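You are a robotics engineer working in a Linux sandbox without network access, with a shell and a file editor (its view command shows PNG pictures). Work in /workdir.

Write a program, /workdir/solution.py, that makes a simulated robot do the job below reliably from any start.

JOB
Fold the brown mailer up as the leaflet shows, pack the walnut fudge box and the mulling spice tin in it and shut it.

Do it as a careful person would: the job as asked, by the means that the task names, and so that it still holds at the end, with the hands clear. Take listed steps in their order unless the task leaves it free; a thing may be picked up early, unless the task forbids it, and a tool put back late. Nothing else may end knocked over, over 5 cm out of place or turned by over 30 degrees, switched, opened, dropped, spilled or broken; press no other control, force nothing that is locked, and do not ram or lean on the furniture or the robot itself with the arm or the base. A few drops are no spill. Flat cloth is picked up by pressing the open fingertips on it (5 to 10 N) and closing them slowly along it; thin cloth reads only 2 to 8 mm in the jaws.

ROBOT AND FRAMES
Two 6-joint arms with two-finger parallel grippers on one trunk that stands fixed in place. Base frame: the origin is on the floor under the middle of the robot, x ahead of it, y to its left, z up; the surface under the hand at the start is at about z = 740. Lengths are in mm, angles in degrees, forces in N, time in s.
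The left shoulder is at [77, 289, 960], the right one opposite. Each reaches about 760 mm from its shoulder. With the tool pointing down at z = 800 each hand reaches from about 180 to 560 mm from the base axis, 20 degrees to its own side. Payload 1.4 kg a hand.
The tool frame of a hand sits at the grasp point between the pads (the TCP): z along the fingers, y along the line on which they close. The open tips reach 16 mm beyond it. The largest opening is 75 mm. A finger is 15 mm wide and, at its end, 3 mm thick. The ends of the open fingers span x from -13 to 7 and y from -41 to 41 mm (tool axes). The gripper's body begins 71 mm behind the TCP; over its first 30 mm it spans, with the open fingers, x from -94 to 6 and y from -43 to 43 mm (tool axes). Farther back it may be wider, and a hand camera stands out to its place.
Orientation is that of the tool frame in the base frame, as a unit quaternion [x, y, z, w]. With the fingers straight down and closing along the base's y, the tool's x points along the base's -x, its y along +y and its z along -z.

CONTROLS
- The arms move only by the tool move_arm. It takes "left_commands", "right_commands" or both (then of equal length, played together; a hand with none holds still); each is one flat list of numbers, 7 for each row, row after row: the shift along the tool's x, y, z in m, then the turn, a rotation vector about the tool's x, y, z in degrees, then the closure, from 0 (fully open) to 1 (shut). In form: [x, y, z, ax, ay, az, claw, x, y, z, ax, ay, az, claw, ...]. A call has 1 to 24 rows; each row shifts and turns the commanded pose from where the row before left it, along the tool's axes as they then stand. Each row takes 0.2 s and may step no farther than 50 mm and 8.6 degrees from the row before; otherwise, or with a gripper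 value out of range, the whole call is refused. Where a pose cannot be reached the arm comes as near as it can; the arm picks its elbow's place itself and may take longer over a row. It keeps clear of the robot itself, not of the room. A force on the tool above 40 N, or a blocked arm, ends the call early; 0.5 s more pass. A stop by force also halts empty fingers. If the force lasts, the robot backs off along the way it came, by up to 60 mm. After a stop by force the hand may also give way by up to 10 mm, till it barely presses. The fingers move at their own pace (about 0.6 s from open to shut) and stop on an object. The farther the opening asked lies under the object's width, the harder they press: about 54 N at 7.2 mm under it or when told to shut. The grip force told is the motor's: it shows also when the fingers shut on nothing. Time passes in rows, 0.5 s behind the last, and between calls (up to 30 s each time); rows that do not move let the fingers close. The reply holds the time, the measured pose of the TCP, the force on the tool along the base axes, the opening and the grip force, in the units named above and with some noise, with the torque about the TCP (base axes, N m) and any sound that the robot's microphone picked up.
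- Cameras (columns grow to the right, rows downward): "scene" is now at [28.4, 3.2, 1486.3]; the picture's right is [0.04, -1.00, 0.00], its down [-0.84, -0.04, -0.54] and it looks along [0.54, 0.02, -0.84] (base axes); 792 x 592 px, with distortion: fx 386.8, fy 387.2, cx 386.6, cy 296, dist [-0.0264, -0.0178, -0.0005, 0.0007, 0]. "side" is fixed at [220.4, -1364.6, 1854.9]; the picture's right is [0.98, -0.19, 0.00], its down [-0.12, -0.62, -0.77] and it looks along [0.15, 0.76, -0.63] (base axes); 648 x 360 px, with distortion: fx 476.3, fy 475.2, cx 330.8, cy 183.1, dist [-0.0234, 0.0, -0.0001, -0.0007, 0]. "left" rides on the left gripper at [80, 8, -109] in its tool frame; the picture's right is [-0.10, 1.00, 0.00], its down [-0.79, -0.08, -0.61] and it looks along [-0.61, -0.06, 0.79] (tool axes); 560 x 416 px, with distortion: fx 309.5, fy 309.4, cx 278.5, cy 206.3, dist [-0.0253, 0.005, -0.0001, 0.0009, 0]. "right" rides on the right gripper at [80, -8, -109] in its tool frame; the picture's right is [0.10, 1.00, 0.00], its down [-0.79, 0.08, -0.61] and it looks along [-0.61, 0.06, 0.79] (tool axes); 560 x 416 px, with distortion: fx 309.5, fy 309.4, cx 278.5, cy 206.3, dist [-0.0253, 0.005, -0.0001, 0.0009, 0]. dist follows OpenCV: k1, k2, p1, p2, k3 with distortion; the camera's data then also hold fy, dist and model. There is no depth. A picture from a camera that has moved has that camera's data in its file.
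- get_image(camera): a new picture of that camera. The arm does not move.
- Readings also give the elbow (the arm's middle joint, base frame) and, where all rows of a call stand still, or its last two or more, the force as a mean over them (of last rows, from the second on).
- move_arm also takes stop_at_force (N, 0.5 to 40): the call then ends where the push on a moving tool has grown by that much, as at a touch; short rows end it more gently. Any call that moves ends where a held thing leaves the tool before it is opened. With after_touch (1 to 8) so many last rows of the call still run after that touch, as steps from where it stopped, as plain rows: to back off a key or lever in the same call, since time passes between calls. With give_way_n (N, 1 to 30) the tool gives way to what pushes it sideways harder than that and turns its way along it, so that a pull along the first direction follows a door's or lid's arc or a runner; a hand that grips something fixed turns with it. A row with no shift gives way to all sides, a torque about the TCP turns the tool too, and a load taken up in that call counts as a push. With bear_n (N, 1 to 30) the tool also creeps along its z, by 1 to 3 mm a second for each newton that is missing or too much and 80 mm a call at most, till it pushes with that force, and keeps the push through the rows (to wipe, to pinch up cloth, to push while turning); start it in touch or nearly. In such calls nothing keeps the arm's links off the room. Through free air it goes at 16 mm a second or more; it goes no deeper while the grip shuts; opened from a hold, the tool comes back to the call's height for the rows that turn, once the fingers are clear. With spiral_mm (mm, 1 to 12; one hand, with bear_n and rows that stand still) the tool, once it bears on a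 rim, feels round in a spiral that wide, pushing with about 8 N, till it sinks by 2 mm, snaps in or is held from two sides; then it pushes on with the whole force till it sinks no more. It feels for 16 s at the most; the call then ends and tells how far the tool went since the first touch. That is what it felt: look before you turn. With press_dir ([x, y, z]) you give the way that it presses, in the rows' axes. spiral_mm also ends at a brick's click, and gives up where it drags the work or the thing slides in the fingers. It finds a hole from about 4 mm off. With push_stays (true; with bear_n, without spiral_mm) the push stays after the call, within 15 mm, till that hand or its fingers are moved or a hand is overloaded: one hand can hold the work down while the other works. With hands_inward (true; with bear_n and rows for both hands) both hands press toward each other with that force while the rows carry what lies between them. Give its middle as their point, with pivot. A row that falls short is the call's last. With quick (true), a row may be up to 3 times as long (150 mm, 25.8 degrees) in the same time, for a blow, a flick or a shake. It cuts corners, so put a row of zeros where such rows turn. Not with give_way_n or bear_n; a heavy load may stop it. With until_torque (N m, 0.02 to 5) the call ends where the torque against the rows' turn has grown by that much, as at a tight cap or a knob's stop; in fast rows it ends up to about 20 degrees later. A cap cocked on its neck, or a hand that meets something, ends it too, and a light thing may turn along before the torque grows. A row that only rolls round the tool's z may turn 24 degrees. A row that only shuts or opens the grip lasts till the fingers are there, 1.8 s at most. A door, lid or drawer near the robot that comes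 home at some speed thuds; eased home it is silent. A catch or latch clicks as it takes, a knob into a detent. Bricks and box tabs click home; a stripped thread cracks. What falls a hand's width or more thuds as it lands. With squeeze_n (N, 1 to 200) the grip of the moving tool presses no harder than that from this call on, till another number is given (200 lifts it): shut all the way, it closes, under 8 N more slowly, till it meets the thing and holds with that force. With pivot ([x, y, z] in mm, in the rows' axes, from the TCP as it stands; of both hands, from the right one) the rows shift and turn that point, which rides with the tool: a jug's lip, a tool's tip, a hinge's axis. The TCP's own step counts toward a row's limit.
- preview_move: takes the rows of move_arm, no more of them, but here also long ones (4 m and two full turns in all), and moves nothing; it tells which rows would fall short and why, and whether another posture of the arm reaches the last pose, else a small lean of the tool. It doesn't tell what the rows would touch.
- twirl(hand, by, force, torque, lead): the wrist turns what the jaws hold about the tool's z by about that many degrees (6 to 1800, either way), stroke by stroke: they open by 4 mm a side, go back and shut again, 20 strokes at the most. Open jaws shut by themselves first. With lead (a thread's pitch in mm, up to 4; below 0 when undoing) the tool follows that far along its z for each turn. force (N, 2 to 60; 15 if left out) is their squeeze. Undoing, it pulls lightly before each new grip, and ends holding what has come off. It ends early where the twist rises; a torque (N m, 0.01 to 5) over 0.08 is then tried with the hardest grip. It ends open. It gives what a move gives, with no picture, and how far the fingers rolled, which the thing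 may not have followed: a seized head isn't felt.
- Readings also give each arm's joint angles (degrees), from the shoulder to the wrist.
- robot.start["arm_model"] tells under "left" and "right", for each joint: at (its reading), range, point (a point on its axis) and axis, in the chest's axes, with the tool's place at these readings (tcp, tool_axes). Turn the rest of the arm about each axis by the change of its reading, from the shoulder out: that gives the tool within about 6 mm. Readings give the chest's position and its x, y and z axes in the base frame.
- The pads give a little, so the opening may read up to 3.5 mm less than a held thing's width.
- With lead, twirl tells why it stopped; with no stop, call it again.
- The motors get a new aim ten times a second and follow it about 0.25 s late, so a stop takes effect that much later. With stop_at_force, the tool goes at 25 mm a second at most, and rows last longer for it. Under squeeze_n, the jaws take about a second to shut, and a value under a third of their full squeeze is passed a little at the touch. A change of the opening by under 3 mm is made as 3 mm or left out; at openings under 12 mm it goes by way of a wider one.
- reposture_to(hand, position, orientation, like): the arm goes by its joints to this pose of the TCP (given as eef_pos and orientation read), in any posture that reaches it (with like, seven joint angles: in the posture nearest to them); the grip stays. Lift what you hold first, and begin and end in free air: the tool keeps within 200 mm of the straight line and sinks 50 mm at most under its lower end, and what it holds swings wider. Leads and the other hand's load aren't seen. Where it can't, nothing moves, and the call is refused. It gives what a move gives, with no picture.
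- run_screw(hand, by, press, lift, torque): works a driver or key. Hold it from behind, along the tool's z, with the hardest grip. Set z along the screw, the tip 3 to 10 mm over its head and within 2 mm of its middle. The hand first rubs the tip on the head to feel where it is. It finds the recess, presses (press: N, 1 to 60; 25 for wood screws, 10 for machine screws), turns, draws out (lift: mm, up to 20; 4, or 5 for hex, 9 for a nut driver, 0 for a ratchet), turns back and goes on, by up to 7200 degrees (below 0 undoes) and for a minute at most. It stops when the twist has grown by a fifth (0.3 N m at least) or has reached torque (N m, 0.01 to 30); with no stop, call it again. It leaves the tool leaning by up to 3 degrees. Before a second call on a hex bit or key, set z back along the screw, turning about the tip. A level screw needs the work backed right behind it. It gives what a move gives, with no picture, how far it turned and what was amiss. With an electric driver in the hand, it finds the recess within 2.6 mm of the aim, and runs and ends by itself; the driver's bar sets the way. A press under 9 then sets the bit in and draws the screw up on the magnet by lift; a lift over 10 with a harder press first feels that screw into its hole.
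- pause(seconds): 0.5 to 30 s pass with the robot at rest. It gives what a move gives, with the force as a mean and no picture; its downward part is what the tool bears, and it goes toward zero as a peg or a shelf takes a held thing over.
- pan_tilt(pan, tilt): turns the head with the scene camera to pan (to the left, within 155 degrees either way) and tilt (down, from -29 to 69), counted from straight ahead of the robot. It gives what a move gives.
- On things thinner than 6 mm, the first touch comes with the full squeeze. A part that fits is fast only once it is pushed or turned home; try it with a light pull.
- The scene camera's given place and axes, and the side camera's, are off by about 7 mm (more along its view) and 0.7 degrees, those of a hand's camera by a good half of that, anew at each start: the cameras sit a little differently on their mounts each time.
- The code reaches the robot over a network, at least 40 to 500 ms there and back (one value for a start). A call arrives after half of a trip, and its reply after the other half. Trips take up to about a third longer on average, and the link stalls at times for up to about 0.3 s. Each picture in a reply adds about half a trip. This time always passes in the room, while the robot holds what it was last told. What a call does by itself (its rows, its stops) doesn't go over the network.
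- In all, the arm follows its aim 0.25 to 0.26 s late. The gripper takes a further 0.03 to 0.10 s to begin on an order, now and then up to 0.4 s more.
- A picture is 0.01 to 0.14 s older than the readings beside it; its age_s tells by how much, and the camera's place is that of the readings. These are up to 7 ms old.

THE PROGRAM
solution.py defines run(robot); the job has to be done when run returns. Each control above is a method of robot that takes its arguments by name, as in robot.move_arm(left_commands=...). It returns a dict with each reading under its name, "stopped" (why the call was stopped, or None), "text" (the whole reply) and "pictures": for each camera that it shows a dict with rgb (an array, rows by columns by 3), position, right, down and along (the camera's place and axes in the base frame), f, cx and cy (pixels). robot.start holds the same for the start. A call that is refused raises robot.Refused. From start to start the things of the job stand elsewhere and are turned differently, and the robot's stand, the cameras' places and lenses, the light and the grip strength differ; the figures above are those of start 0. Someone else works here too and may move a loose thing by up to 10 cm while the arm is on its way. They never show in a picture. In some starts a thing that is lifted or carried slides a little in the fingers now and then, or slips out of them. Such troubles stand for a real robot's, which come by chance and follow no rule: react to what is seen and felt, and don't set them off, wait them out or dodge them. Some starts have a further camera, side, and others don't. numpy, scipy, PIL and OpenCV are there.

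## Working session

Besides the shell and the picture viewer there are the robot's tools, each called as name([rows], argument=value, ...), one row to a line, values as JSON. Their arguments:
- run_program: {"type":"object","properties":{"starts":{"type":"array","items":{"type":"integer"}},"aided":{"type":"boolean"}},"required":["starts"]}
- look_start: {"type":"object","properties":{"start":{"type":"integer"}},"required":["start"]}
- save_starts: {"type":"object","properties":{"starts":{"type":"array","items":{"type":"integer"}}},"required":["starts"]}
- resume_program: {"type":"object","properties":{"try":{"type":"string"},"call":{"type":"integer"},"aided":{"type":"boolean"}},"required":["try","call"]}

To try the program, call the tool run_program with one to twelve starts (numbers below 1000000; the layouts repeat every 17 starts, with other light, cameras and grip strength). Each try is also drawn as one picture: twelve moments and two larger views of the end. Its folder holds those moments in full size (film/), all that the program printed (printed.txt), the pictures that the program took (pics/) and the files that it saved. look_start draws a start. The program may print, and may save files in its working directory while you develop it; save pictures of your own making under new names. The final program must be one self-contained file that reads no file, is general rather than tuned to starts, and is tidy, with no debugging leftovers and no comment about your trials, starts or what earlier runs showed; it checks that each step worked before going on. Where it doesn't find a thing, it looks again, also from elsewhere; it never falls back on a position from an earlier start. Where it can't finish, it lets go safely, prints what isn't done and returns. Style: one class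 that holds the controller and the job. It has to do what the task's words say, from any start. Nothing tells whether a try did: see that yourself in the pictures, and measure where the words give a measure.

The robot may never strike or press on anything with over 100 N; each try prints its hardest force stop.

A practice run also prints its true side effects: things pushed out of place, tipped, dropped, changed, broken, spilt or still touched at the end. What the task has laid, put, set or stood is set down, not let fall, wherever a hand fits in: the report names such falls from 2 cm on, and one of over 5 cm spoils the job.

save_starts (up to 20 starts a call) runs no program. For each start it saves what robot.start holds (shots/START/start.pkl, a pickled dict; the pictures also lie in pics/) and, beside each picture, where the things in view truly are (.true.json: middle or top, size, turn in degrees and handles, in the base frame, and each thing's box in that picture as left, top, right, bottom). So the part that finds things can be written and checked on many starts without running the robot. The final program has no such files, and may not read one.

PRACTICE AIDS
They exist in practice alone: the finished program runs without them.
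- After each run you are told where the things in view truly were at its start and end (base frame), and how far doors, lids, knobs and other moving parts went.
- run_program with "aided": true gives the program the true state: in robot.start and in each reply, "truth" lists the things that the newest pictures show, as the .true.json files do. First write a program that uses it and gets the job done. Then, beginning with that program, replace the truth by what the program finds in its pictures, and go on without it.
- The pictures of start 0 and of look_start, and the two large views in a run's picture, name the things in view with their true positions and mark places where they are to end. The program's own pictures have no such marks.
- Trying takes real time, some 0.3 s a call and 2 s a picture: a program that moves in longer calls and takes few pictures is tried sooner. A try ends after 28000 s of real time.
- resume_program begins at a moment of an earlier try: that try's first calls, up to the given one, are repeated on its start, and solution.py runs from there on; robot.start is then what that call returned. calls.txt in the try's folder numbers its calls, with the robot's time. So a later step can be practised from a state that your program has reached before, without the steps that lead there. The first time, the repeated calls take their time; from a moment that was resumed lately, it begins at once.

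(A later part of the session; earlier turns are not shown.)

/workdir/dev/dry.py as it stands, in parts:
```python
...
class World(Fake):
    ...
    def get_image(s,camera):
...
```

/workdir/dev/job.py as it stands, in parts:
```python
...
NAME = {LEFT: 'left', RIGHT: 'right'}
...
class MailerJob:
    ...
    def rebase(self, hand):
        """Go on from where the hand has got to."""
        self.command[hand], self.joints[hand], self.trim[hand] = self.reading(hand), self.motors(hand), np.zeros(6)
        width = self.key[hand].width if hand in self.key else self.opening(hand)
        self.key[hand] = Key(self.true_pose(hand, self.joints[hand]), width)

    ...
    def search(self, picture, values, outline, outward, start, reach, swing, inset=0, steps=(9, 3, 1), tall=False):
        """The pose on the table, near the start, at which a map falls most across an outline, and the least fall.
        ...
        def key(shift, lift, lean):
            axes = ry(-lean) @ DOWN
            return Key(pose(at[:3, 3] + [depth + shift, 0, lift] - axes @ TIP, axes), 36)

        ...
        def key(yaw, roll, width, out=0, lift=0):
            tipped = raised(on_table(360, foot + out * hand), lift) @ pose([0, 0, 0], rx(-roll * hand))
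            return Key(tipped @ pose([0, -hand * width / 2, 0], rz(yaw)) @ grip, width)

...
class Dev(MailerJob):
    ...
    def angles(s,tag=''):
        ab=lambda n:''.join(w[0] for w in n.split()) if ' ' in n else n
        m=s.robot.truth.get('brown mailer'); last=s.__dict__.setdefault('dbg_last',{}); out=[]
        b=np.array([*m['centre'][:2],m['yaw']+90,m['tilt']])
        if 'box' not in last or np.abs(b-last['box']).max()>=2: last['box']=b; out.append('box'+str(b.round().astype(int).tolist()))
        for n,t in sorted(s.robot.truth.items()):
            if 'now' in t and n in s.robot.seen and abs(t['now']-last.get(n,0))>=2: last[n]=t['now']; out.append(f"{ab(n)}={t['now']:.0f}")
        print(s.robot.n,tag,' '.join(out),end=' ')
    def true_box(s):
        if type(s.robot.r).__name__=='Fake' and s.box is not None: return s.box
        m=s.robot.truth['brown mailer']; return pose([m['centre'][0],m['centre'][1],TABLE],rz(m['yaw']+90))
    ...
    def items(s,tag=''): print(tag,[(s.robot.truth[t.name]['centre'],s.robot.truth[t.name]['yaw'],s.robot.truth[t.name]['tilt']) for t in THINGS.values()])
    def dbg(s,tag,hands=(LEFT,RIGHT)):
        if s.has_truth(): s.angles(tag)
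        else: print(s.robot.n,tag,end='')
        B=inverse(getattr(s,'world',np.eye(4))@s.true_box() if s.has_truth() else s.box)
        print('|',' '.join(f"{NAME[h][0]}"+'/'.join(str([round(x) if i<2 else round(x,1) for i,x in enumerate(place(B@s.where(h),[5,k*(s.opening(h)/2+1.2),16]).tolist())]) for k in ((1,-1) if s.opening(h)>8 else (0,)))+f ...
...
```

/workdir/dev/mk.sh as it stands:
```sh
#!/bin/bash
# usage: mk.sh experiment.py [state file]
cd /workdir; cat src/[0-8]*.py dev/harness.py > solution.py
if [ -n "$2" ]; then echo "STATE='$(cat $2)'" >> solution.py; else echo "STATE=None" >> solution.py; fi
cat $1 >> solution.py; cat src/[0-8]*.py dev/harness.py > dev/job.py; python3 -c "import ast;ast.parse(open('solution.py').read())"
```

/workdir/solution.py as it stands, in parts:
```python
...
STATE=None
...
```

```bash
cd /workdir; cat > tmp/x.py <<'E'
def run(robot):
    j=Dev(robot,STATE)
    for h in NAME: j.key.pop(h); j.rebase(h)
    j.reply={**robot.start}
    for c in ('scene','left','right'):
        r=j.robot.get_image(camera=c)
    j.angles('now'); print()
    for n,t in j.robot.truth.items():
        if n in j.robot.seen and ('left' in n or n in('brown mailer','front wall','inside')): print(n,{k:v for k,v in t.items() if k in('centre','yaw','tilt','now')})
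    j.dbg('hands')
    print(j.true_box()[:3,3], j.world[:3,3])
E
dev/mk.sh tmp/x.py runs/089_start131/state_9.txt
```

```text
(no output)
```

resume_program(try="088_start131", call=402, aided=true)

```text
start 131: the program ran to its end; ended at 732 s after 3 calls; force stops 1, the hardest at 40 N; side effects: gift box front is still touched; picture: runs/090_start131/film.png
truly, at the start (base frame, mm): brown mailer middle [325.0, 164.0, 741.0], turned -85.0 degrees; walnut fudge box middle [372.0, 461.0, 750.0], turned -97.0 degrees; brown mailer inside top [329.0, 165.0, 743.0], turned -85.0 degrees; mulling spice tin middle [345.0, -169.0, 749.0], turned -118.0 degrees; brown mailer right front ear middle [247.0, 36.0, 741.0], turned to -0.0 degrees (shut 90.0, open 0.0); brown mailer right outer wall middle [336.0, 35.0, 741.0], turned to -0.0 degrees (shut 90.0, open 0.0); brown mailer right wall top middle [339.0, 0.0, 741.0], turned to 0.0 degrees (shut 90.0, open 0.0); brown mailer right inner wall middle [342.0, -34.0, 741.0], turned to 0.0 degrees (shut 90.0, open 0.0); brown mailer front wall middle [235.0, 157.0, 741.0], turned to 0.0 degrees (shut 90.0, open 0.0); brown mailer right back ear middle [424.0, 51.0, 741.0], turned to 0.0 degrees (shut 90.0, open 0.0); brown mailer left wall top middle [311.0, 329.0, 741.0], turned to 0.0 degrees (shut 90.0, open 0.0); brown mailer left inner wall middle [308.0, 363.0, 741.0], turned to 0.0 degrees (shut 90.0, open 0.0); brown mailer back wall middle [415.0, 172.0, 741.0], turned to -0.0 degrees (shut 90.0, open 0.0); brown mailer left outer wall middle [314.0, 294.0, 741.0], turned to -0.0 degrees (shut 90.0, open 0.0); brown mailer left front ear middle [226.0, 277.0, 741.0], turned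 to -0.0 degrees (shut 90.0, open 0.0); brown mailer left back ear middle [403.0, 293.0, 741.0], turned to 0.0 degrees (shut 90.0, open 0.0)
truly, at the end (base frame, mm): brown mailer middle [400.0, 3.0, 760.0], turned -90.0 degrees; walnut fudge box middle [372.0, 461.0, 750.0], turned -97.0 degrees; brown mailer inside top [404.0, 3.0, 762.0], turned -90.0 degrees; mulling spice tin middle [355.0, -373.0, 749.0], turned -180.0 degrees; brown mailer right front ear middle [367.0, -94.0, 782.0], turned to 89.5 degrees (shut 90.0, open 0.0); brown mailer front wall middle [341.0, 1.0, 790.0], turned to 90.0 degrees (shut 90.0, open 0.0); brown mailer left inner wall middle [400.0, 202.0, 778.0], turned to -0.1 degrees (shut 90.0, open 0.0); brown mailer right inner wall middle [400.0, -91.0, 785.0], turned to 89.6 degrees (shut 90.0, open 0.0); brown mailer right outer wall middle [400.0, -98.0, 784.0], turned to 89.6 degrees (shut 90.0, open 0.0); brown mailer right wall top middle [399.0, -97.0, 815.0], turned to 89.8 degrees (shut 90.0, open 0.0); brown mailer left wall top middle [400.0, 167.0, 774.0], turned to 0.2 degrees (shut 90.0, open 0.0); brown mailer right back ear middle [433.0, -94.0, 783.0], turned to 89.5 degrees (shut 90.0, open 0.0); brown mailer left outer wall middle [400.0, 133.0, 771.0], turned to 0.5 degrees (shut 90.0, open 0.0); brown mailer back wall middle [459.0, 0.0, 793.0], turned to 89.9 degrees (shut 90.0, open 0.0); brown mailer left front ear middle [366.0, 102.0, 798.0], turned to 74.7 degrees (shut 90.0, open 0.0); brown mailer lid middle [460.0, -7.0, 881.0], turned to -2.0 degrees (shut 90.0, open 0.0)
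truly, parts that move: brown mailer right front ear turns from 90 (shut) to 0 (open) degrees: -0 at the start, -10.6 to 161.1 on the way, 89.5 at the end; brown mailer right outer wall turns from 90 (shut) to 0 (open) degrees: -0 at the start, -4.6 to 90.6 on the way, 89.6 at the end; brown mailer right wall top turns from 90 (shut) to 0 (open) degrees: 0 at the start, 0 to 89.9 on the way, 89.8 at the end; brown mailer right inner wall turns from 90 (shut) to 0 (open) degrees: 0 at the start, 0 to 108.1 on the way, 89.6 at the end; brown mailer front wall turns from 90 (shut) to 0 (open) degrees: 0 at the start, 0 to 141.4 on the way, 90 at the end; brown mailer right back ear turns from 90 (shut) to 0 (open) degrees: 0 at the start, 0 to 156.4 on the way, 89.5 at the end; brown mailer left wall top turns from 90 (shut) to 0 (open) degrees: 0 at the start, 0 to 1.3 on the way, 0.2 at the end; brown mailer left inner wall turns from 90 (shut) to 0 (open) degrees: 0 at the start, -0.1 to 0 on the way, -0.1 at the end
321 now box[400, 3, 0, 5] bw=90 fw=90 lfe=75 lid=-2 rbe=90 rfe=90 riw=90 row=90 rwt=90 
brown mailer {'centre': [400.0, 3.0, 760.0], 'yaw': -90.0, 'tilt': 5}
inside {'yaw': -90.0}
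front wall {'centre': [341.0, 1.0, 790.0], 'now': 90.0}
left wall top {'centre': [400.0, 167.0, 774.0], 'now': 0.2}
left inner wall {'centre': [400.0, 202.0, 778.0], 'now': -0.1}
left outer wall {'centre': [400.0, 133.0, 771.0], 'now': 0.5}
left front ear {'centre': [366.0, 102.0, 798.0], 'now': 74.7}
321 hands  | l[-14,239,8.7] F[-2,0,1] w0 g46 r[-58,-49,33.9] F[1,1,-1] w2 g31
[400.   3. 740.] [  6. -10.   0.]
```

```bash
cd /workdir; tail -12 solution.py
```

```text
STATE='eJzNWXlcE2f6D5BwiQqKVkFrtFqvrbd4rDrjh7pR2PrzQFTUjSEZSELIhCQjh1DAihydKsJYabUtav1pt4q0bldc286o67Eeq1atla5X8UKr4FWPat135p13Qg4Cdo/fb/6YzLzP8z7v9znf553kyVfpfiMTrhymH61IJXWEiQGPsT78u6/GztCdzVSqJXOQWktaiUGplMlu0FitmkyGDlFbCS1pttmtlNbOlDO0QuBk6ACzDrKUM7GyAibaJ5EpZGbwQmP9Cxh9IK3Q2TMtBD/FN2k0U1wEqX60zzhm6tSpMc/BJdxiZXYmsTh6yHDh6smNDz6zwTI+BBdeN8TjP06vebkgZRYO7jenZ8TjH1t4jp4cA6bRCqvGnEww+gB9MI9CHyJhiPVdxujDi6MXCornJXLCbyWBQ0vEw/e8BeK7DP5edKHL4p3peBIuzpPmQxwW0mC2e8ThB3GUQjFT4XzOih89Aq4aGup5byYcb7SK6y3H338PXI9n40n81dkGx18uh/zzKEg3iL8HyuHviXTId5CC8yrLIL/WwS+MdyiDuOWaDIONWcD0c0fuVyDg7iLzeDWy/PzmZ93HH5Preu1lt0xZY7qzoQFD8/7/zOp4ferzC4D7RuerV97ttRcLHr8646dDFsz7rCzDu5tPrU1jx6y5NuhhQzzWYyKz/MbzBmEWQcvtJGnyEAXyWDmMgrzq+mz5uecNLBd4IzS3L4m9PXxeMfn3NEzw0qdW/OzpUO3OCBLbenHd0dtA7oWq2rinHWazyHsX4hZt8zuVxkYGl23bdDSeXRydGQHWh3RFKS7zejUKOCkh70Du6+UeAhYqOmRxeJXq0tgYGKY/4ngPkH01VdNwYfzQTBhOxfH4ij0P+s0fHCOEk77r/3Ui6pUvkIIcSkHhN2QG1Gl3mriimIJjdJC/UccJTkoVU2q7DdK74vB9YxnkGy2m2NX/ge9vroR8O8UUxnFRXilE3PfXZF8LUbri9IFX7qrrWfXvt3zRJ7eulRnx35zV9cZns7vm1rEVtao2P4DZtysPDs5QWFuoKjnpPRRdP7Fhw3K6Te7QU41l0/HtLoPoF7JP/4a3xJvSMLzfFcD6qXr7z/VTEtj1a9fOy91kg4nnl4b3KI3c8skrCeyD7ocKH4PEO3t5CztgqBoTfDcXxz+qmJC47Y82dtl3Favvh6qxitAEYWnB1/vfwWVeLzHxKH73pcBGIey+3uCGrTWNJupr2Bkrs/acjapnH1wILDpkr2Mnp+AP9/44E7+fsqTu5bMNWFy3abUzvtzOPu6dsF2dXMVyefdXprbvjt+eeOxU3fpO7PHfxJbk0HXs4QU//fLprHqs8lZer5QHCVxr4AplwhvIBdeD9oR+X4PtWK8oy8fqWZ/SryeeMdSx476Lyo4KjcOLxhaYYwFI04Zzvxw/sB07f3n9n6iIKqz0TxsjK7ZEct9sDfj7ye8xrM/gfRd75NexeQH0IdMf6rFH6nWltvfmtQokMClhtZLW5kzaAYZOacrIaZZeI6rYv1XHBNXsO4Odsu42z1t7hr1W2qWhbG8IPsPY9e18ohHrf7gN/QxT4LpyHWY4Ohx/1uVo4cP6flze+6M/ie/clrs5ecKAE3P3YJcDQ8eN7XOFvXu38XTC9AvsuRO1Acl777D/6Fy474itHb6iE77/1JFj7P0rcXuPPN3PJhxYtv+vS/axgyf2JqLupHkzMILMxL1x4vyS49jmDivnPh/fiL20v8vgmUPPsR3Cbk8iDm3Btg4ory+7cxF7bfb/ktWn7rPfFoW9YwjogZd9Nf+S8kYPLnFD5sPM4O/Z+KCP8WcjT7M32L+sjLjVyO6aTN06Gx7MqWrXBNbtk3NTv5xW/PlmX5z+6GnxXtkZ9vDFvqtH9dyNKSrmYz1WfY5p790J/uC6QT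S3PNVgs4nWVtD+Nq3GpLGCNk8fHh04afpX9c92PsSYZUAVqN1n/Hj4e8N/n7/tJzhO0QFaMjVVY9a1nAZTFszspbvWwO5du17XP3IzFjw9Mq4xext27MNcomZsGr4quszw24ObscU7+7++634D9m3llB/KP2awe+3Dzh/tno0/LZoTaX1QxfZ+66O5bdatxhay2b87ebuBrc0bENT3SeuytsU0aFQu73jzaQO78GHPRe/cWoN1Vzz4LOqrZOzSkTanz8nT8E0DdlTH3lmDlYdM3Pvd0wbsZGybkfeX2LE2rz18PD02i+v5t2XbbGuT2FlZPr2unATjXwy8+g9QWmL6DRxx+lorSwvtl0JktmzQwLRhz54D2cSTMuKq8fbXUQdSGrstjWBPxdXqV+Wm4RtfyRkcnXT760ziKc+HxW36wPBLYmfWsFSXW3UhC3+WOydq2NIIbMeC9qOugPG7u2J/5uV1IWqqHj1vHVYYE3BkAi7ERPN9iHeB7he/QCHTos9UbF4pj9s/fNhOmd/lCZfvjZT/pfsklm540j0/Jw3/+pvxTy6U1U24VXKgjrdDdOryVSXjR2I/+b98Yff5LG6j8sQqrvsk7PUj+kUWMD6mKM7Oy7ve5/GrA0Hr8KJ2+N1/xg4U7W/kTya25iIDiT+3fMyYjmETuEPzxk3e0lGBM9sz1twuTMCv0Q+7f3J1Gm68LGfPT43Hz2wqSdHqcM5LYiCR1bcGyhUbxnDfqebXmJP98Zkxf4169asEfNrBozVTl0/H232w4f3PjfH4u6XdTo7qMJoTy4vdakhtCe2vMUYLaH+NSGBdcP7UkSJeOhyeouHYILXFoE0xEQwdqlYnE2bCqrGTVrUW3EC1NPr7yGR0uFqdaLC7U+mOLpK0yVEjwNl7WrQK/JYzBQA8f3Zv6zRbYqAVNrvGTvAsxo5gnZKwrdveIqj91T8kntkV3XsiVyWj/QxmLVMStrgcn71zdsW6VY8mvVp7d0CZjKKD9RqbmgJBM3wYONrTgfwjkUxYwQtFRzgBc1k+Uq22ZGaoKTPUXD2TIHQziTSKMGv5DwHGLrzOIS6jMb3W3/Cbitwh85C04CWM9qVGOD4i6Dt5+oQQWnBp1LrPnvzQNqOq3ar84HNxvI9i5f3BfRmTWIC2JGMggGEM5m9twU20pTGMBycaULCaZL3Q/crXo95Qx1wZd/6VRct8zg0wdhKM6m47Y2dAiJUZXxJ+KGMEv0g3cGuNksY+gLE1WlB0kE0LrK5OMmR4PWxWfPRb9gEoXrIqi3VrUhw2cnFfNZGbzHL7boS3axeIX7cUPEtYHccuXf1+/1uAb1vZrZ/fZCxs5a4vN74UHYpH7sgt3GdPxtbuODx/YoUFm/Oz/9CrvLw9+0J2r/bhvGcILHK0XyLpHeWxiA///O2jBmygapNxQfJGFs3nfINqM1dl4oPgOHZS5EP0co39UWOniGZQNEI+ZSHeKpSKRBCOeq84neQ2ub7dUNJu/KAM3FUueqrbNf7pW2T4vwenXE+mevre1UqY5sz/DkxFEmnSCZsOeDSRJF88ljEqxAUGrSQ4BvGDsXNpeaJGm4Je/EwGnQu33E6JdMdYkCBBSYDeM9YHTJxjTOLzjE9w/o0O5GU2JRucyAqSshOQJsk0mpqwJNB+dtLiwkA6MSgMZrObDKsTizzdYE524aAcHNIgOMWYMnnWFhs4/x87VNaO/RxLrKYfD7/ZIGWLcFWn4xo4jiE+Z/dkN+O+F3Nvi93V0qiagznPGrAv7sWdDpn9njMIfBFeA8dZxOdEv5jO/TtAglZCT5j4MwYdoCOpRDuhY1aArVEPYkLH0DIwrDWBfUoY7ieoVAoON6QNhKUvLdeRZoKJDQLhSCbzH0hpv6FjhzK03zDhPly4jxDuI4V7lHAfJdxHC/cx4E7QinTSClD8moyFVxcXbV35enu3VosXyljQdxE2EKq0r9rMvDHBh/ZX262UXS8kcUiilUw3K1M1BhMhHLVpuVkDCpELgfYH+5LdSvAGU+GZSmEBFVJAhRf2Ex4IWm4zZIlc+jyRuAA9iC0xQftlatIZFRcP30EZMJj4mkEHJ5GkXQ3SU50FZRSilQpHw6kUHZquMZkpuzKJ0iUTSn4P4vfzzfwm704y/hGMC5LE7+cqPPs4EmmBIo1bEM88BDQG6TVCRGysAjwqbg4UYtwGu4FqNNEBk0Mw/Q1mm0FHOMB1bGpQpUiFtQgadaGbUUe7AtQikvjxFOESDUnRYamUyQTKjdIGOjVCaTeYHQA80BzmoaBAFZeOYBTqXVefhUw4BcEY5mQePCmvJfNUI/O0txqS9cBTUq2XYHZzspMrm7tDudkidLwIBWGAHnSxJoL//0NgzShFrMjBRTAUCQ3/3W4R4ARpQlnN4F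f640TFfpx1SVUVvliq5SqsUdSXVlgMi0g7lE6VugEZIrL5mUkQ53g8tCno7vSUXU1aCDOcGS/CQQvw0Q0VFjYxJQhnk8Mw3T0YpgmfwzIoklC4OixjPCz0wlBV41FxAiuqpWI/rJl+s+DlGgcg47HmhaKcN54QnB8vfDBNMn6DZnjQrh1EzeNV8oEv6RbpQTeJq4lm01wdWfyf0KzYWbM4OO5VM9FvQuPQCr814fOgHZKPF6EKcFDgceGSHJEBuTT/ihHc1i4e4mSEOeXCB3WvRgiGeYrUR1vJS04GaMLjvKtQSnHlcBlSHyW0lyRlxCRFuenA45yk01yFS1uWmKSz4PKtSVIxjKVG1GsYS1wORy9GETdb0rSLu6OzQhGX5OhHXh2NMa4FC7m+iaNzZMjRHFrb2dFisfLq6LYmIslTGkc46e/M5FA/A62sQw+FCIJnvZBrMS8BnIG2dd1CV6GCXkiIV73aC5A9JXE3d8085nBGtbi6QYlgeMjhjEqRaEIBILa+zbq2VSZA5iSkgHEyAZri1QRBQry6pnBnJ/UdLM4ZLLVWoUitVmQwhrZZ1nsGuwt3zeB4/t/eI0dbk8HQ0Z52WQ+O9rjJZlwUUSx0i7d/wYONoqy5rjqKQVw3vOUq3E4A7aGzinRXzVNjtQgZeo6rF51CWIm4ULBJPVUzBnBrpzxUJ2qIKMzRqblUJ/+WuwxYnZpWZxTGHuqTxOYcylmSJyT1xBLt1l1mopSfyyGnoTrdmo1LMofn7jK7FNnZ1SIo7OMqhffWhH2IndCAavyaTW+w2h2B4TzsiIT8hVACl3Xcde0ALWkF5U/QReDNOyjy5klWKIK8AnmpKIFbbEFkfRPykn4i2S6RhzQhZyMgucgIhXA/J4Cx4HFRhZdchHZoA1ysdoWXr0cSlJ4WkMiLkblR4kH0qDvKDPVEzhEjgHtTgjcZwQsygdM39IoKO8S7POsSCEdCmwK9lI9OD1L7g0SjQDYZdMp08RNSs9usxOTwXnalKHA+QlUixmXTPM5G0auRiQ9vw7xvLo9ROHkIXEceS1ErtZOid8Q85sQ2zGseCx8MeaXH+fKHe2elAck4wRctx4mrSHtDSaO4XLRvEx0m+brUIvc9x6hqXmixUuSZ4suXr/twvzHG+HrZTvkvnMokk8bS/HbqYHGuQfku4lQ4DZPMvQblH3RlfUdMEG81SOJuYevND3UDgthgDcoTCS/QPLtHtafm2UNY5+BQJJeQh3ztIaxzUFotRJBfOKw9bE/Z4q7AxXFo7YsiDwzrPmJIeN2fpbzVJJkIe9O4cCU5x0NxhbjofLT622KZafrZLUu0D65Xig+WUuQs8bMbnN6az24rxCJNUdSgfwJnjFrA'
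def run(robot):
    j=Dev(robot,STATE)
    for h in NAME: j.key.pop(h); j.rebase(h)
    j.reply={**robot.start}
    for c in ('scene','left','right'):
        r=j.robot.get_image(camera=c)
    j.angles('now'); print()
    for n,t in j.robot.truth.items():
        if n in j.robot.seen and ('left' in n or n in('brown mailer','front wall','inside')): print(n,{k:v for k,v in t.items() if k in('centre','yaw','tilt','now')})
    j.dbg('hands')
    print(j.true_box()[:3,3], j.world[:3,3])
```

resume_program(try="088_start131", call=404, aided=true)

```text
start 131: the program ran to its end; ended at 735 s after 3 calls; force stops 0; side effects: gift box front is still touched; gift box left inner is still touched; picture: runs/091_start131/film.png
truly, at the start (base frame, mm): brown mailer middle [325.0, 164.0, 741.0], turned -85.0 degrees; walnut fudge box middle [372.0, 461.0, 750.0], turned -97.0 degrees; brown mailer inside top [329.0, 165.0, 743.0], turned -85.0 degrees; mulling spice tin middle [345.0, -169.0, 749.0], turned -118.0 degrees; brown mailer right front ear middle [247.0, 36.0, 741.0], turned to -0.0 degrees (shut 90.0, open 0.0); brown mailer right outer wall middle [336.0, 35.0, 741.0], turned to -0.0 degrees (shut 90.0, open 0.0); brown mailer right wall top middle [339.0, 0.0, 741.0], turned to 0.0 degrees (shut 90.0, open 0.0); brown mailer right inner wall middle [342.0, -34.0, 741.0], turned to 0.0 degrees (shut 90.0, open 0.0); brown mailer front wall middle [235.0, 157.0, 741.0], turned to 0.0 degrees (shut 90.0, open 0.0); brown mailer right back ear middle [424.0, 51.0, 741.0], turned to 0.0 degrees (shut 90.0, open 0.0); brown mailer left wall top middle [311.0, 329.0, 741.0], turned to 0.0 degrees (shut 90.0, open 0.0); brown mailer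 left inner wall middle [308.0, 363.0, 741.0], turned to 0.0 degrees (shut 90.0, open 0.0); brown mailer back wall middle [415.0, 172.0, 741.0], turned to -0.0 degrees (shut 90.0, open 0.0); brown mailer left outer wall middle [314.0, 294.0, 741.0], turned to -0.0 degrees (shut 90.0, open 0.0); brown mailer left front ear middle [226.0, 277.0, 741.0], turned to -0.0 degrees (shut 90.0, open 0.0); brown mailer left back ear middle [403.0, 293.0, 741.0], turned to 0.0 degrees (shut 90.0, open 0.0)
truly, at the end (base frame, mm): brown mailer middle [401.0, 3.0, 743.0], turned -90.0 degrees; walnut fudge box middle [372.0, 461.0, 750.0], turned -97.0 degrees; brown mailer inside top [405.0, 3.0, 745.0], turned -90.0 degrees; mulling spice tin middle [355.0, -373.0, 749.0], turned -180.0 degrees; brown mailer left inner wall middle [401.0, 200.0, 764.0], turned to 4.3 degrees (shut 90.0, open 0.0); brown mailer front wall middle [342.0, 3.0, 773.0], turned to 90.0 degrees (shut 90.0, open 0.0); brown mailer left wall top middle [401.0, 167.0, 754.0], turned to 4.8 degrees (shut 90.0, open 0.0); brown mailer right inner wall middle [400.0, -88.0, 775.0], turned to 89.6 degrees (shut 90.0, open 0.0); brown mailer right outer wall middle [400.0, -96.0, 775.0], turned to 89.6 degrees (shut 90.0, open 0.0); brown mailer right wall top middle [400.0, -92.0, 806.0], turned to 89.8 degrees (shut 90.0, open 0.0); brown mailer left outer wall middle [401.0, 133.0, 748.0], turned to 9.1 degrees (shut 90.0, open 0.0); brown mailer left front ear middle [367.0, 105.0, 772.0], turned to 74.7 degrees (shut 90.0, open 0.0); brown mailer back wall middle [460.0, 3.0, 776.0], turned to 89.9 degrees (shut 90.0, open 0.0); brown mailer left back ear middle [434.0, 100.0, 774.0], turned to 85.1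 degrees (shut 90.0, open 0.0); brown mailer lid middle [460.0, 3.0, 865.0], turned to -2.0 degrees (shut 90.0, open 0.0); brown mailer right lid wing middle [463.0, -107.0, 865.0], turned to -7.6 degrees (shut 90.0, open 0.0)
truly, parts that move: brown mailer right front ear turns from 90 (shut) to 0 (open) degrees: -0 at the start, -0 to -0 on the way, -0 at the end; brown mailer right outer wall turns from 90 (shut) to 0 (open) degrees: -0 at the start, -0 to 89.6 on the way, 89.6 at the end; brown mailer right wall top turns from 90 (shut) to 0 (open) degrees: 0 at the start, 0 to 89.8 on the way, 89.8 at the end; brown mailer right inner wall turns from 90 (shut) to 0 (open) degrees: 0 at the start, 0 to 89.6 on the way, 89.6 at the end; brown mailer front wall turns from 90 (shut) to 0 (open) degrees: 0 at the start, 0 to 90 on the way, 90 at the end; brown mailer right back ear turns from 90 (shut) to 0 (open) degrees: 0 at the start, 0 to 0 on the way, 0 at the end; brown mailer left wall top turns from 90 (shut) to 0 (open) degrees: 0 at the start, 0 to 4.8 on the way, 4.8 at the end; brown mailer left inner wall turns from 90 (shut) to 0 (open) degrees: 0 at the start, -0.1 to 4.3 on the way, 4.3 at the end
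321 now box[401, 3, 0, 1] bw=90 fw=90 lbe=85 lfe=75 liw=4 low=9 lwt=5 lid=-2 riw=90 rlw=-8 row=90 rwt=90 
brown mailer {'centre': [401.0, 3.0, 743.0], 'yaw': -90.0, 'tilt': 1}
inside {'yaw': -90.0}
front wall {'centre': [342.0, 3.0, 773.0], 'now': 90.0}
left wall top {'centre': [401.0, 167.0, 754.0], 'now': 4.8}
left inner wall {'centre': [401.0, 200.0, 764.0], 'now': 4.3}
left outer wall {'centre': [401.0, 133.0, 748.0], 'now': 9.1}
left front ear {'centre': [367.0, 105.0, 772.0], 'now': 74.7}
left back ear {'centre': [434.0, 100.0, 774.0], 'now': 85.1}
321 hands  | l[-15,209,5.9] F[0,1,-2] w0 g46 r[-59,-48,18.9] F[1,2,6] w2 g31
[401.   3. 740.] [  6. -10.   0.]
```

resume_program(try="088_start131", call=405, aided=true)

```text
start 131: the program ran to its end; ended at 739 s after 3 calls; force stops 0; side effects: gift box front is still touched; picture: runs/092_start131/film.png
truly, at the start (base frame, mm): brown mailer middle [325.0, 164.0, 741.0], turned -85.0 degrees; walnut fudge box middle [372.0, 461.0, 750.0], turned -97.0 degrees; brown mailer inside top [329.0, 165.0, 743.0], turned -85.0 degrees; mulling spice tin middle [345.0, -169.0, 749.0], turned -118.0 degrees; brown mailer right front ear middle [247.0, 36.0, 741.0], turned to -0.0 degrees (shut 90.0, open 0.0); brown mailer right outer wall middle [336.0, 35.0, 741.0], turned to -0.0 degrees (shut 90.0, open 0.0); brown mailer right wall top middle [339.0, 0.0, 741.0], turned to 0.0 degrees (shut 90.0, open 0.0); brown mailer right inner wall middle [342.0, -34.0, 741.0], turned to 0.0 degrees (shut 90.0, open 0.0); brown mailer front wall middle [235.0, 157.0, 741.0], turned to 0.0 degrees (shut 90.0, open 0.0); brown mailer right back ear middle [424.0, 51.0, 741.0], turned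 to 0.0 degrees (shut 90.0, open 0.0); brown mailer left wall top middle [311.0, 329.0, 741.0], turned to 0.0 degrees (shut 90.0, open 0.0); brown mailer left inner wall middle [308.0, 363.0, 741.0], turned to 0.0 degrees (shut 90.0, open 0.0); brown mailer back wall middle [415.0, 172.0, 741.0], turned to -0.0 degrees (shut 90.0, open 0.0); brown mailer left outer wall middle [314.0, 294.0, 741.0], turned to -0.0 degrees (shut 90.0, open 0.0); brown mailer left front ear middle [226.0, 277.0, 741.0], turned to -0.0 degrees (shut 90.0, open 0.0); brown mailer left back ear middle [403.0, 293.0, 741.0], turned to 0.0 degrees (shut 90.0, open 0.0)
truly, at the end (base frame, mm): brown mailer middle [402.0, 3.0, 741.0], turned -90.0 degrees; walnut fudge box middle [372.0, 461.0, 750.0], turned -97.0 degrees; brown mailer inside top [406.0, 3.0, 743.0], turned -90.0 degrees; mulling spice tin middle [355.0, -373.0, 749.0], turned -180.0 degrees; brown mailer front wall middle [342.0, 3.0, 773.0], turned to 88.1 degrees (shut 90.0, open 0.0); brown mailer left front ear middle [368.0, 104.0, 773.0], turned to 76.9 degrees (shut 90.0, open 0.0); brown mailer right inner wall middle [401.0, -89.0, 774.0], turned to 89.6 degrees (shut 90.0, open 0.0); brown mailer right outer wall middle [401.0, -96.0, 773.0], turned to 89.6 degrees (shut 90.0, open 0.0); brown mailer right wall top middle [401.0, -92.0, 805.0], turned to 89.8 degrees (shut 90.0, open 0.0); brown mailer left back ear middle [435.0, 100.0, 772.0], turned to 85.1 degrees (shut 90.0, open 0.0); brown mailer left lid wing middle [467.0, 113.0, 862.0], turned to -9.3 degrees (shut 90.0, open 0.0); brown mailer left outer wall middle [402.0, 133.0, 744.0], turned to 5.3 degrees (shut 90.0, open 0.0); brown mailer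 left inner wall middle [402.0, 190.0, 774.0], turned to -0.7 degrees (shut 90.0, open 0.0); brown mailer left wall top middle [402.0, 166.0, 750.0], turned to 40.8 degrees (shut 90.0, open 0.0); brown mailer right back ear middle [434.0, -92.0, 772.0], turned to 89.5 degrees (shut 90.0, open 0.0); brown mailer back wall middle [461.0, 3.0, 773.0], turned to 89.9 degrees (shut 90.0, open 0.0)
truly, parts that move: brown mailer right front ear turns from 90 (shut) to 0 (open) degrees: -0 at the start, -0 to -0 on the way, -0 at the end; brown mailer right outer wall turns from 90 (shut) to 0 (open) degrees: -0 at the start, -0 to 89.6 on the way, 89.6 at the end; brown mailer right wall top turns from 90 (shut) to 0 (open) degrees: 0 at the start, 0 to 89.8 on the way, 89.8 at the end; brown mailer right inner wall turns from 90 (shut) to 0 (open) degrees: 0 at the start, 0 to 89.6 on the way, 89.6 at the end; brown mailer front wall turns from 90 (shut) to 0 (open) degrees: 0 at the start, 0 to 90 on the way, 88.1 at the end; brown mailer right back ear turns from 90 (shut) to 0 (open) degrees: 0 at the start, 0 to 89.5 on the way, 89.5 at the end; brown mailer left wall top turns from 90 (shut) to 0 (open) degrees: 0 at the start, 0 to 40.8 on the way, 40.8 at the end; brown mailer left inner wall turns from 90 (shut) to 0 (open) degrees: 0 at the start, -0.7 to 4.2 on the way, -0.7 at the end
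321 now box[402, 3, 0, 0] bw=90 fw=88 lbe=85 lfe=77 llw=-9 low=5 lwt=41 rbe=90 riw=90 row=90 rwt=90 
brown mailer {'centre': [402.0, 3.0, 741.0], 'yaw': -90.0, 'tilt': 0}
inside {'yaw': -90.0}
front wall {'centre': [342.0, 3.0, 773.0], 'now': 88.0}
left wall top {'centre': [402.0, 166.0, 750.0], 'now': 40.8}
left inner wall {'centre': [402.0, 190.0, 774.0], 'now': -0.7}
left outer wall {'centre': [402.0, 133.0, 744.0], 'now': 5.3}
left front ear {'centre': [368.0, 104.0, 773.0], 'now': 76.9}
left back ear {'centre': [435.0, 100.0, 772.0], 'now': 85.1}
left lid wing {'centre': [467.0, 113.0, 862.0], 'now': -9.3}
321 hands  | l[-18,102,86.4] F[-3,1,0] w0 g46 r[-60,-49,18.7] F[1,1,6] w2 g31
[402.   3. 740.] [  6. -10.   0.]
```

```bash
cd /workdir
python3 - <<'E'
import glob,re
for f in sorted(glob.glob('runs/0[78]*/log.txt')):
    t=open(f).read()
    if '## lock the left' not in t or '## fold the left ears' not in t: continue
    out=[]
    for name in ('lfe','lbe','rfe','rbe'):
        a=t.index('## fold the left ears'); b=t.index('## lock the left') if name[0]=='l' else t.index('## lock the right')
        m=re.search(r'\d+ under',t[b:])
        if not m: continue
        e=t.index('\n',b+m.start())
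        out.append(name+':'+'>'.join(re.findall(name+r'=(-?\d+)',t[a:e])[-4:]))
    print(f.split('/')[1],*out)
E
sed -n '/^## fold the left ears/,/^## lock the right/p' runs/089_start131/log.txt | cut -c1-200; sed -n 316,346p runs/088_start131/calls.txt
```

```text
071_start17 lfe:159>90 lbe:87>91>89>87 rfe:157>89 rbe:155>88
071_start18 lfe:156>88 lbe:154>87>90>87 rfe:164>92 rbe:155>87
071_start19 lfe:157>88 lbe:152>85>90>85 rfe:159>90 rbe:156>88
071_start20 lfe:157>89 lbe:156>88>91>88 rfe:161>92 rbe:155>88
071_start21 lfe:158>89 lbe:153>86>90>86 rfe:158>89 rbe:155>87
071_start23 lfe:155>86 lbe:153>86>90>86 rfe:161>90 rbe:155>87
071_start24 lfe:156>88 lbe:151>85>90>85 rfe:159>90 rbe:157>89
071_start25 lfe:158>88 lbe:150>84>90>84 rfe:159>89 rbe:157>88
075_start39 lfe:160>90 lbe:154>87>90>87 rfe:158>88 rbe:151>84
075_start44 lfe:158>89 lbe:150>85>90>85 rfe:160>90 rbe:157>89
075_start45 lfe:162>91 lbe:85>90>88>85 rfe:162>91 rbe:153>86
075_start46 lfe:160>90 lbe:83>90>88>83 rfe:159>89 rbe:156>87
075_start47 lfe:160>90 lbe:152>85>91>85 rfe:161>90 rbe:151>84
075_start48 lfe:157>88 lbe:157>88>91>88 rfe:160>91 rbe:152>86
075_start49 lfe:157>88 lbe:86>90>88>86 rfe:158>89 rbe:152>85
075_start50 lfe:159>89 lbe:154>86>90>87 rfe:162>91 rbe:154>87
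076_start43 lfe:156>89 lbe:86>91>89>86 rfe:157>89 rbe:154>87
085_start127 lfe:157>88 lbe:154>87>90>87 rfe:159>90 rbe:156>87
085_start128 lfe:157>88 lbe:156>88>91>88 rfe:156>87 rbe:154>86
089_start131 lfe:158>88 lbe:82>90>88>82 rfe:161>90 rbe:156>88
## fold the left ears in
   drift right [3.0, -0.5, 0.2, -0.0, 0.2, -0.0] left 0.9
   refit 0.67 shift [-2.  -3.2 -0.2] off[-0.1  1.7 -0.2]
227 ear box[398, 0, 0, 0] bw=60 fw=87 lbe=147 | l[43,63,23.8] F[-2,1,0] w0 g46
229 loose lbe=82 | l[37,177,67.8] F[0,0,-1] w0 g46
232 ear lfe=158 | l[-44,64,20.7] F[4,1,-3] w0 g46
234 loose lfe=88 | l[-38,175,63.5] F[-2,-2,0] w0 g46
242 true box[401, 1, 0, 0] survey 0.82 off[-0.   1.3 -0.2] front=86 feL=88 beL=88
== 7: call 243 t=443.8 cpu=30
## fold the right ears in
   refit 0.65 shift [-1.6 -0.7  0.3] off[-0.6  0.6  0.1]
   drift right [3.2, -0.7, 2.1, 0.0, 0.1, 0.1] left 1.7
255 ear rbe=156 | r[44,-59,22.6] F[-1,-1,0] w0 g4
257 loose rbe=88 | r[39,-175,68.8] F[1,1,-2] w0 g4
260 ear rfe=161 | r[-45,-61,20.7] F[1,-1,-1] w0 g5
262 loose rfe=90 | r[-39,-173,63.7] F[1,1,-1] w0 g4
271 true  survey 0.81 off[0.1 1.1 0.1] back=60 feR=88 beR=88
== 8: call 272 t=503.1 cpu=33
## lock the right side wall
316 594.0 s move_arm
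317 595.2 s move_arm
318 596.6 s move_arm
319 600.5 s move_arm
320 601.4 s reposture_to
321 602.2 s reposture_to
322 602.3 s get_image
323 607.7 s move_arm
324 608.6 s reposture_to
325 608.7 s get_image
326 610.6 s move_arm
327 611.4 s move_arm
328 613.2 s move_arm
329 615.0 s move_arm
330 616.0 s move_arm
331 616.1 s get_image
332 620.0 s move_arm
333 620.9 s reposture_to
334 623.2 s move_arm
335 624.0 s move_arm
336 625.5 s move_arm
337 627.3 s move_arm
338 631.1 s move_arm
339 634.6 s move_arm
340 636.6 s move_arm
341 638.1 s move_arm
342 640.0 s move_arm
343 641.8 s move_arm
344 642.8 s move_arm
345 644.6 s move_arm
346 645.7 s move_arm
```

resume_program(try="088_start131", call=335, aided=true)

```text
start 131: the program ran to its end; ended at 625 s after 3 calls; force stops 1, the hardest at 40 N; side effects: gift box front is still touched; picture: runs/093_start131/film.png
truly, at the start (base frame, mm): brown mailer middle [325.0, 164.0, 741.0], turned -85.0 degrees; walnut fudge box middle [372.0, 461.0, 750.0], turned -97.0 degrees; brown mailer inside top [329.0, 165.0, 743.0], turned -85.0 degrees; mulling spice tin middle [345.0, -169.0, 749.0], turned -118.0 degrees; brown mailer right front ear middle [247.0, 36.0, 741.0], turned to -0.0 degrees (shut 90.0, open 0.0); brown mailer right outer wall middle [336.0, 35.0, 741.0], turned to -0.0 degrees (shut 90.0, open 0.0); brown mailer right wall top middle [339.0, 0.0, 741.0], turned to 0.0 degrees (shut 90.0, open 0.0); brown mailer right inner wall middle [342.0, -34.0, 741.0], turned to 0.0 degrees (shut 90.0, open 0.0); brown mailer front wall middle [235.0, 157.0, 741.0], turned to 0.0 degrees (shut 90.0, open 0.0); brown mailer right back ear middle [424.0, 51.0, 741.0], turned to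 0.0 degrees (shut 90.0, open 0.0); brown mailer left wall top middle [311.0, 329.0, 741.0], turned to 0.0 degrees (shut 90.0, open 0.0); brown mailer left inner wall middle [308.0, 363.0, 741.0], turned to 0.0 degrees (shut 90.0, open 0.0); brown mailer back wall middle [415.0, 172.0, 741.0], turned to -0.0 degrees (shut 90.0, open 0.0); brown mailer left outer wall middle [314.0, 294.0, 741.0], turned to -0.0 degrees (shut 90.0, open 0.0); brown mailer left front ear middle [226.0, 277.0, 741.0], turned to -0.0 degrees (shut 90.0, open 0.0); brown mailer left back ear middle [403.0, 293.0, 741.0], turned to 0.0 degrees (shut 90.0, open 0.0)
truly, at the end (base frame, mm): brown mailer middle [399.0, 3.0, 749.0], turned -87.0 degrees; walnut fudge box middle [372.0, 461.0, 750.0], turned -97.0 degrees; brown mailer inside top [403.0, 4.0, 751.0], turned -87.0 degrees; mulling spice tin middle [355.0, -373.0, 749.0], turned -180.0 degrees; brown mailer right front ear middle [371.0, -93.0, 781.0], turned to 89.5 degrees (shut 90.0, open 0.0); brown mailer front wall middle [340.0, 1.0, 782.0], turned to 88.7 degrees (shut 90.0, open 0.0); brown mailer left inner wall middle [390.0, 202.0, 747.0], turned to -0.0 degrees (shut 90.0, open 0.0); brown mailer right inner wall middle [404.0, -88.0, 782.0], turned to 89.5 degrees (shut 90.0, open 0.0); brown mailer right outer wall middle [405.0, -95.0, 782.0], turned to 89.6 degrees (shut 90.0, open 0.0); brown mailer right wall top middle [405.0, -91.0, 813.0], turned to 89.8 degrees (shut 90.0, open 0.0); brown mailer left wall top middle [392.0, 168.0, 748.0], turned to 0.8 degrees (shut 90.0, open 0.0); brown mailer right back ear middle [437.0, -90.0, 779.0], turned to 89.5 degrees (shut 90.0, open 0.0); brown mailer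 left outer wall middle [393.0, 133.0, 748.0], turned to -0.7 degrees (shut 90.0, open 0.0); brown mailer back wall middle [458.0, 6.0, 780.0], turned to 90.8 degrees (shut 90.0, open 0.0); brown mailer left front ear middle [362.0, 97.0, 780.0], turned to 88.8 degrees (shut 90.0, open 0.0); brown mailer lid middle [461.0, 7.0, 869.0], turned to -2.0 degrees (shut 90.0, open 0.0)
truly, parts that move: brown mailer right front ear turns from 90 (shut) to 0 (open) degrees: -0 at the start, -10.6 to 161.1 on the way, 89.5 at the end; brown mailer right outer wall turns from 90 (shut) to 0 (open) degrees: -0 at the start, -4.6 to 90.6 on the way, 89.6 at the end; brown mailer right wall top turns from 90 (shut) to 0 (open) degrees: 0 at the start, 0 to 89.9 on the way, 89.8 at the end; brown mailer right inner wall turns from 90 (shut) to 0 (open) degrees: 0 at the start, 0 to 108.1 on the way, 89.5 at the end; brown mailer front wall turns from 90 (shut) to 0 (open) degrees: 0 at the start, 0 to 141.4 on the way, 88.7 at the end; brown mailer right back ear turns from 90 (shut) to 0 (open) degrees: 0 at the start, 0 to 156.4 on the way, 89.5 at the end; brown mailer left wall top turns from 90 (shut) to 0 (open) degrees: 0 at the start, 0 to 1.3 on the way, 0.8 at the end; brown mailer left inner wall turns from 90 (shut) to 0 (open) degrees: 0 at the start, 0 to 0 on the way, -0 at the end
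321 now box[399, 3, 3, 1] bw=91 fw=89 lfe=89 lid=-2 rbe=90 rfe=90 riw=90 row=90 rwt=90 
brown mailer {'centre': [399.0, 3.0, 749.0], 'yaw': -87.0, 'tilt': 1}
inside {'yaw': -87.0}
front wall {'centre': [340.0, 1.0, 782.0], 'now': 88.7}
left wall top {'centre': [392.0, 168.0, 748.0], 'now': 0.8}
left inner wall {'centre': [390.0, 202.0, 747.0], 'now': -0.0}
left outer wall {'centre': [393.0, 133.0, 748.0], 'now': -0.7}
left front ear {'centre': [362.0, 97.0, 780.0], 'now': 88.8}
321 hands  | l[-12,246,9.4] F[0,1,-1] w0 g18 r[-58,-46,32.4] F[1,1,-1] w2 g27
[399.   3. 740.] [  6. -10.   0.]
```

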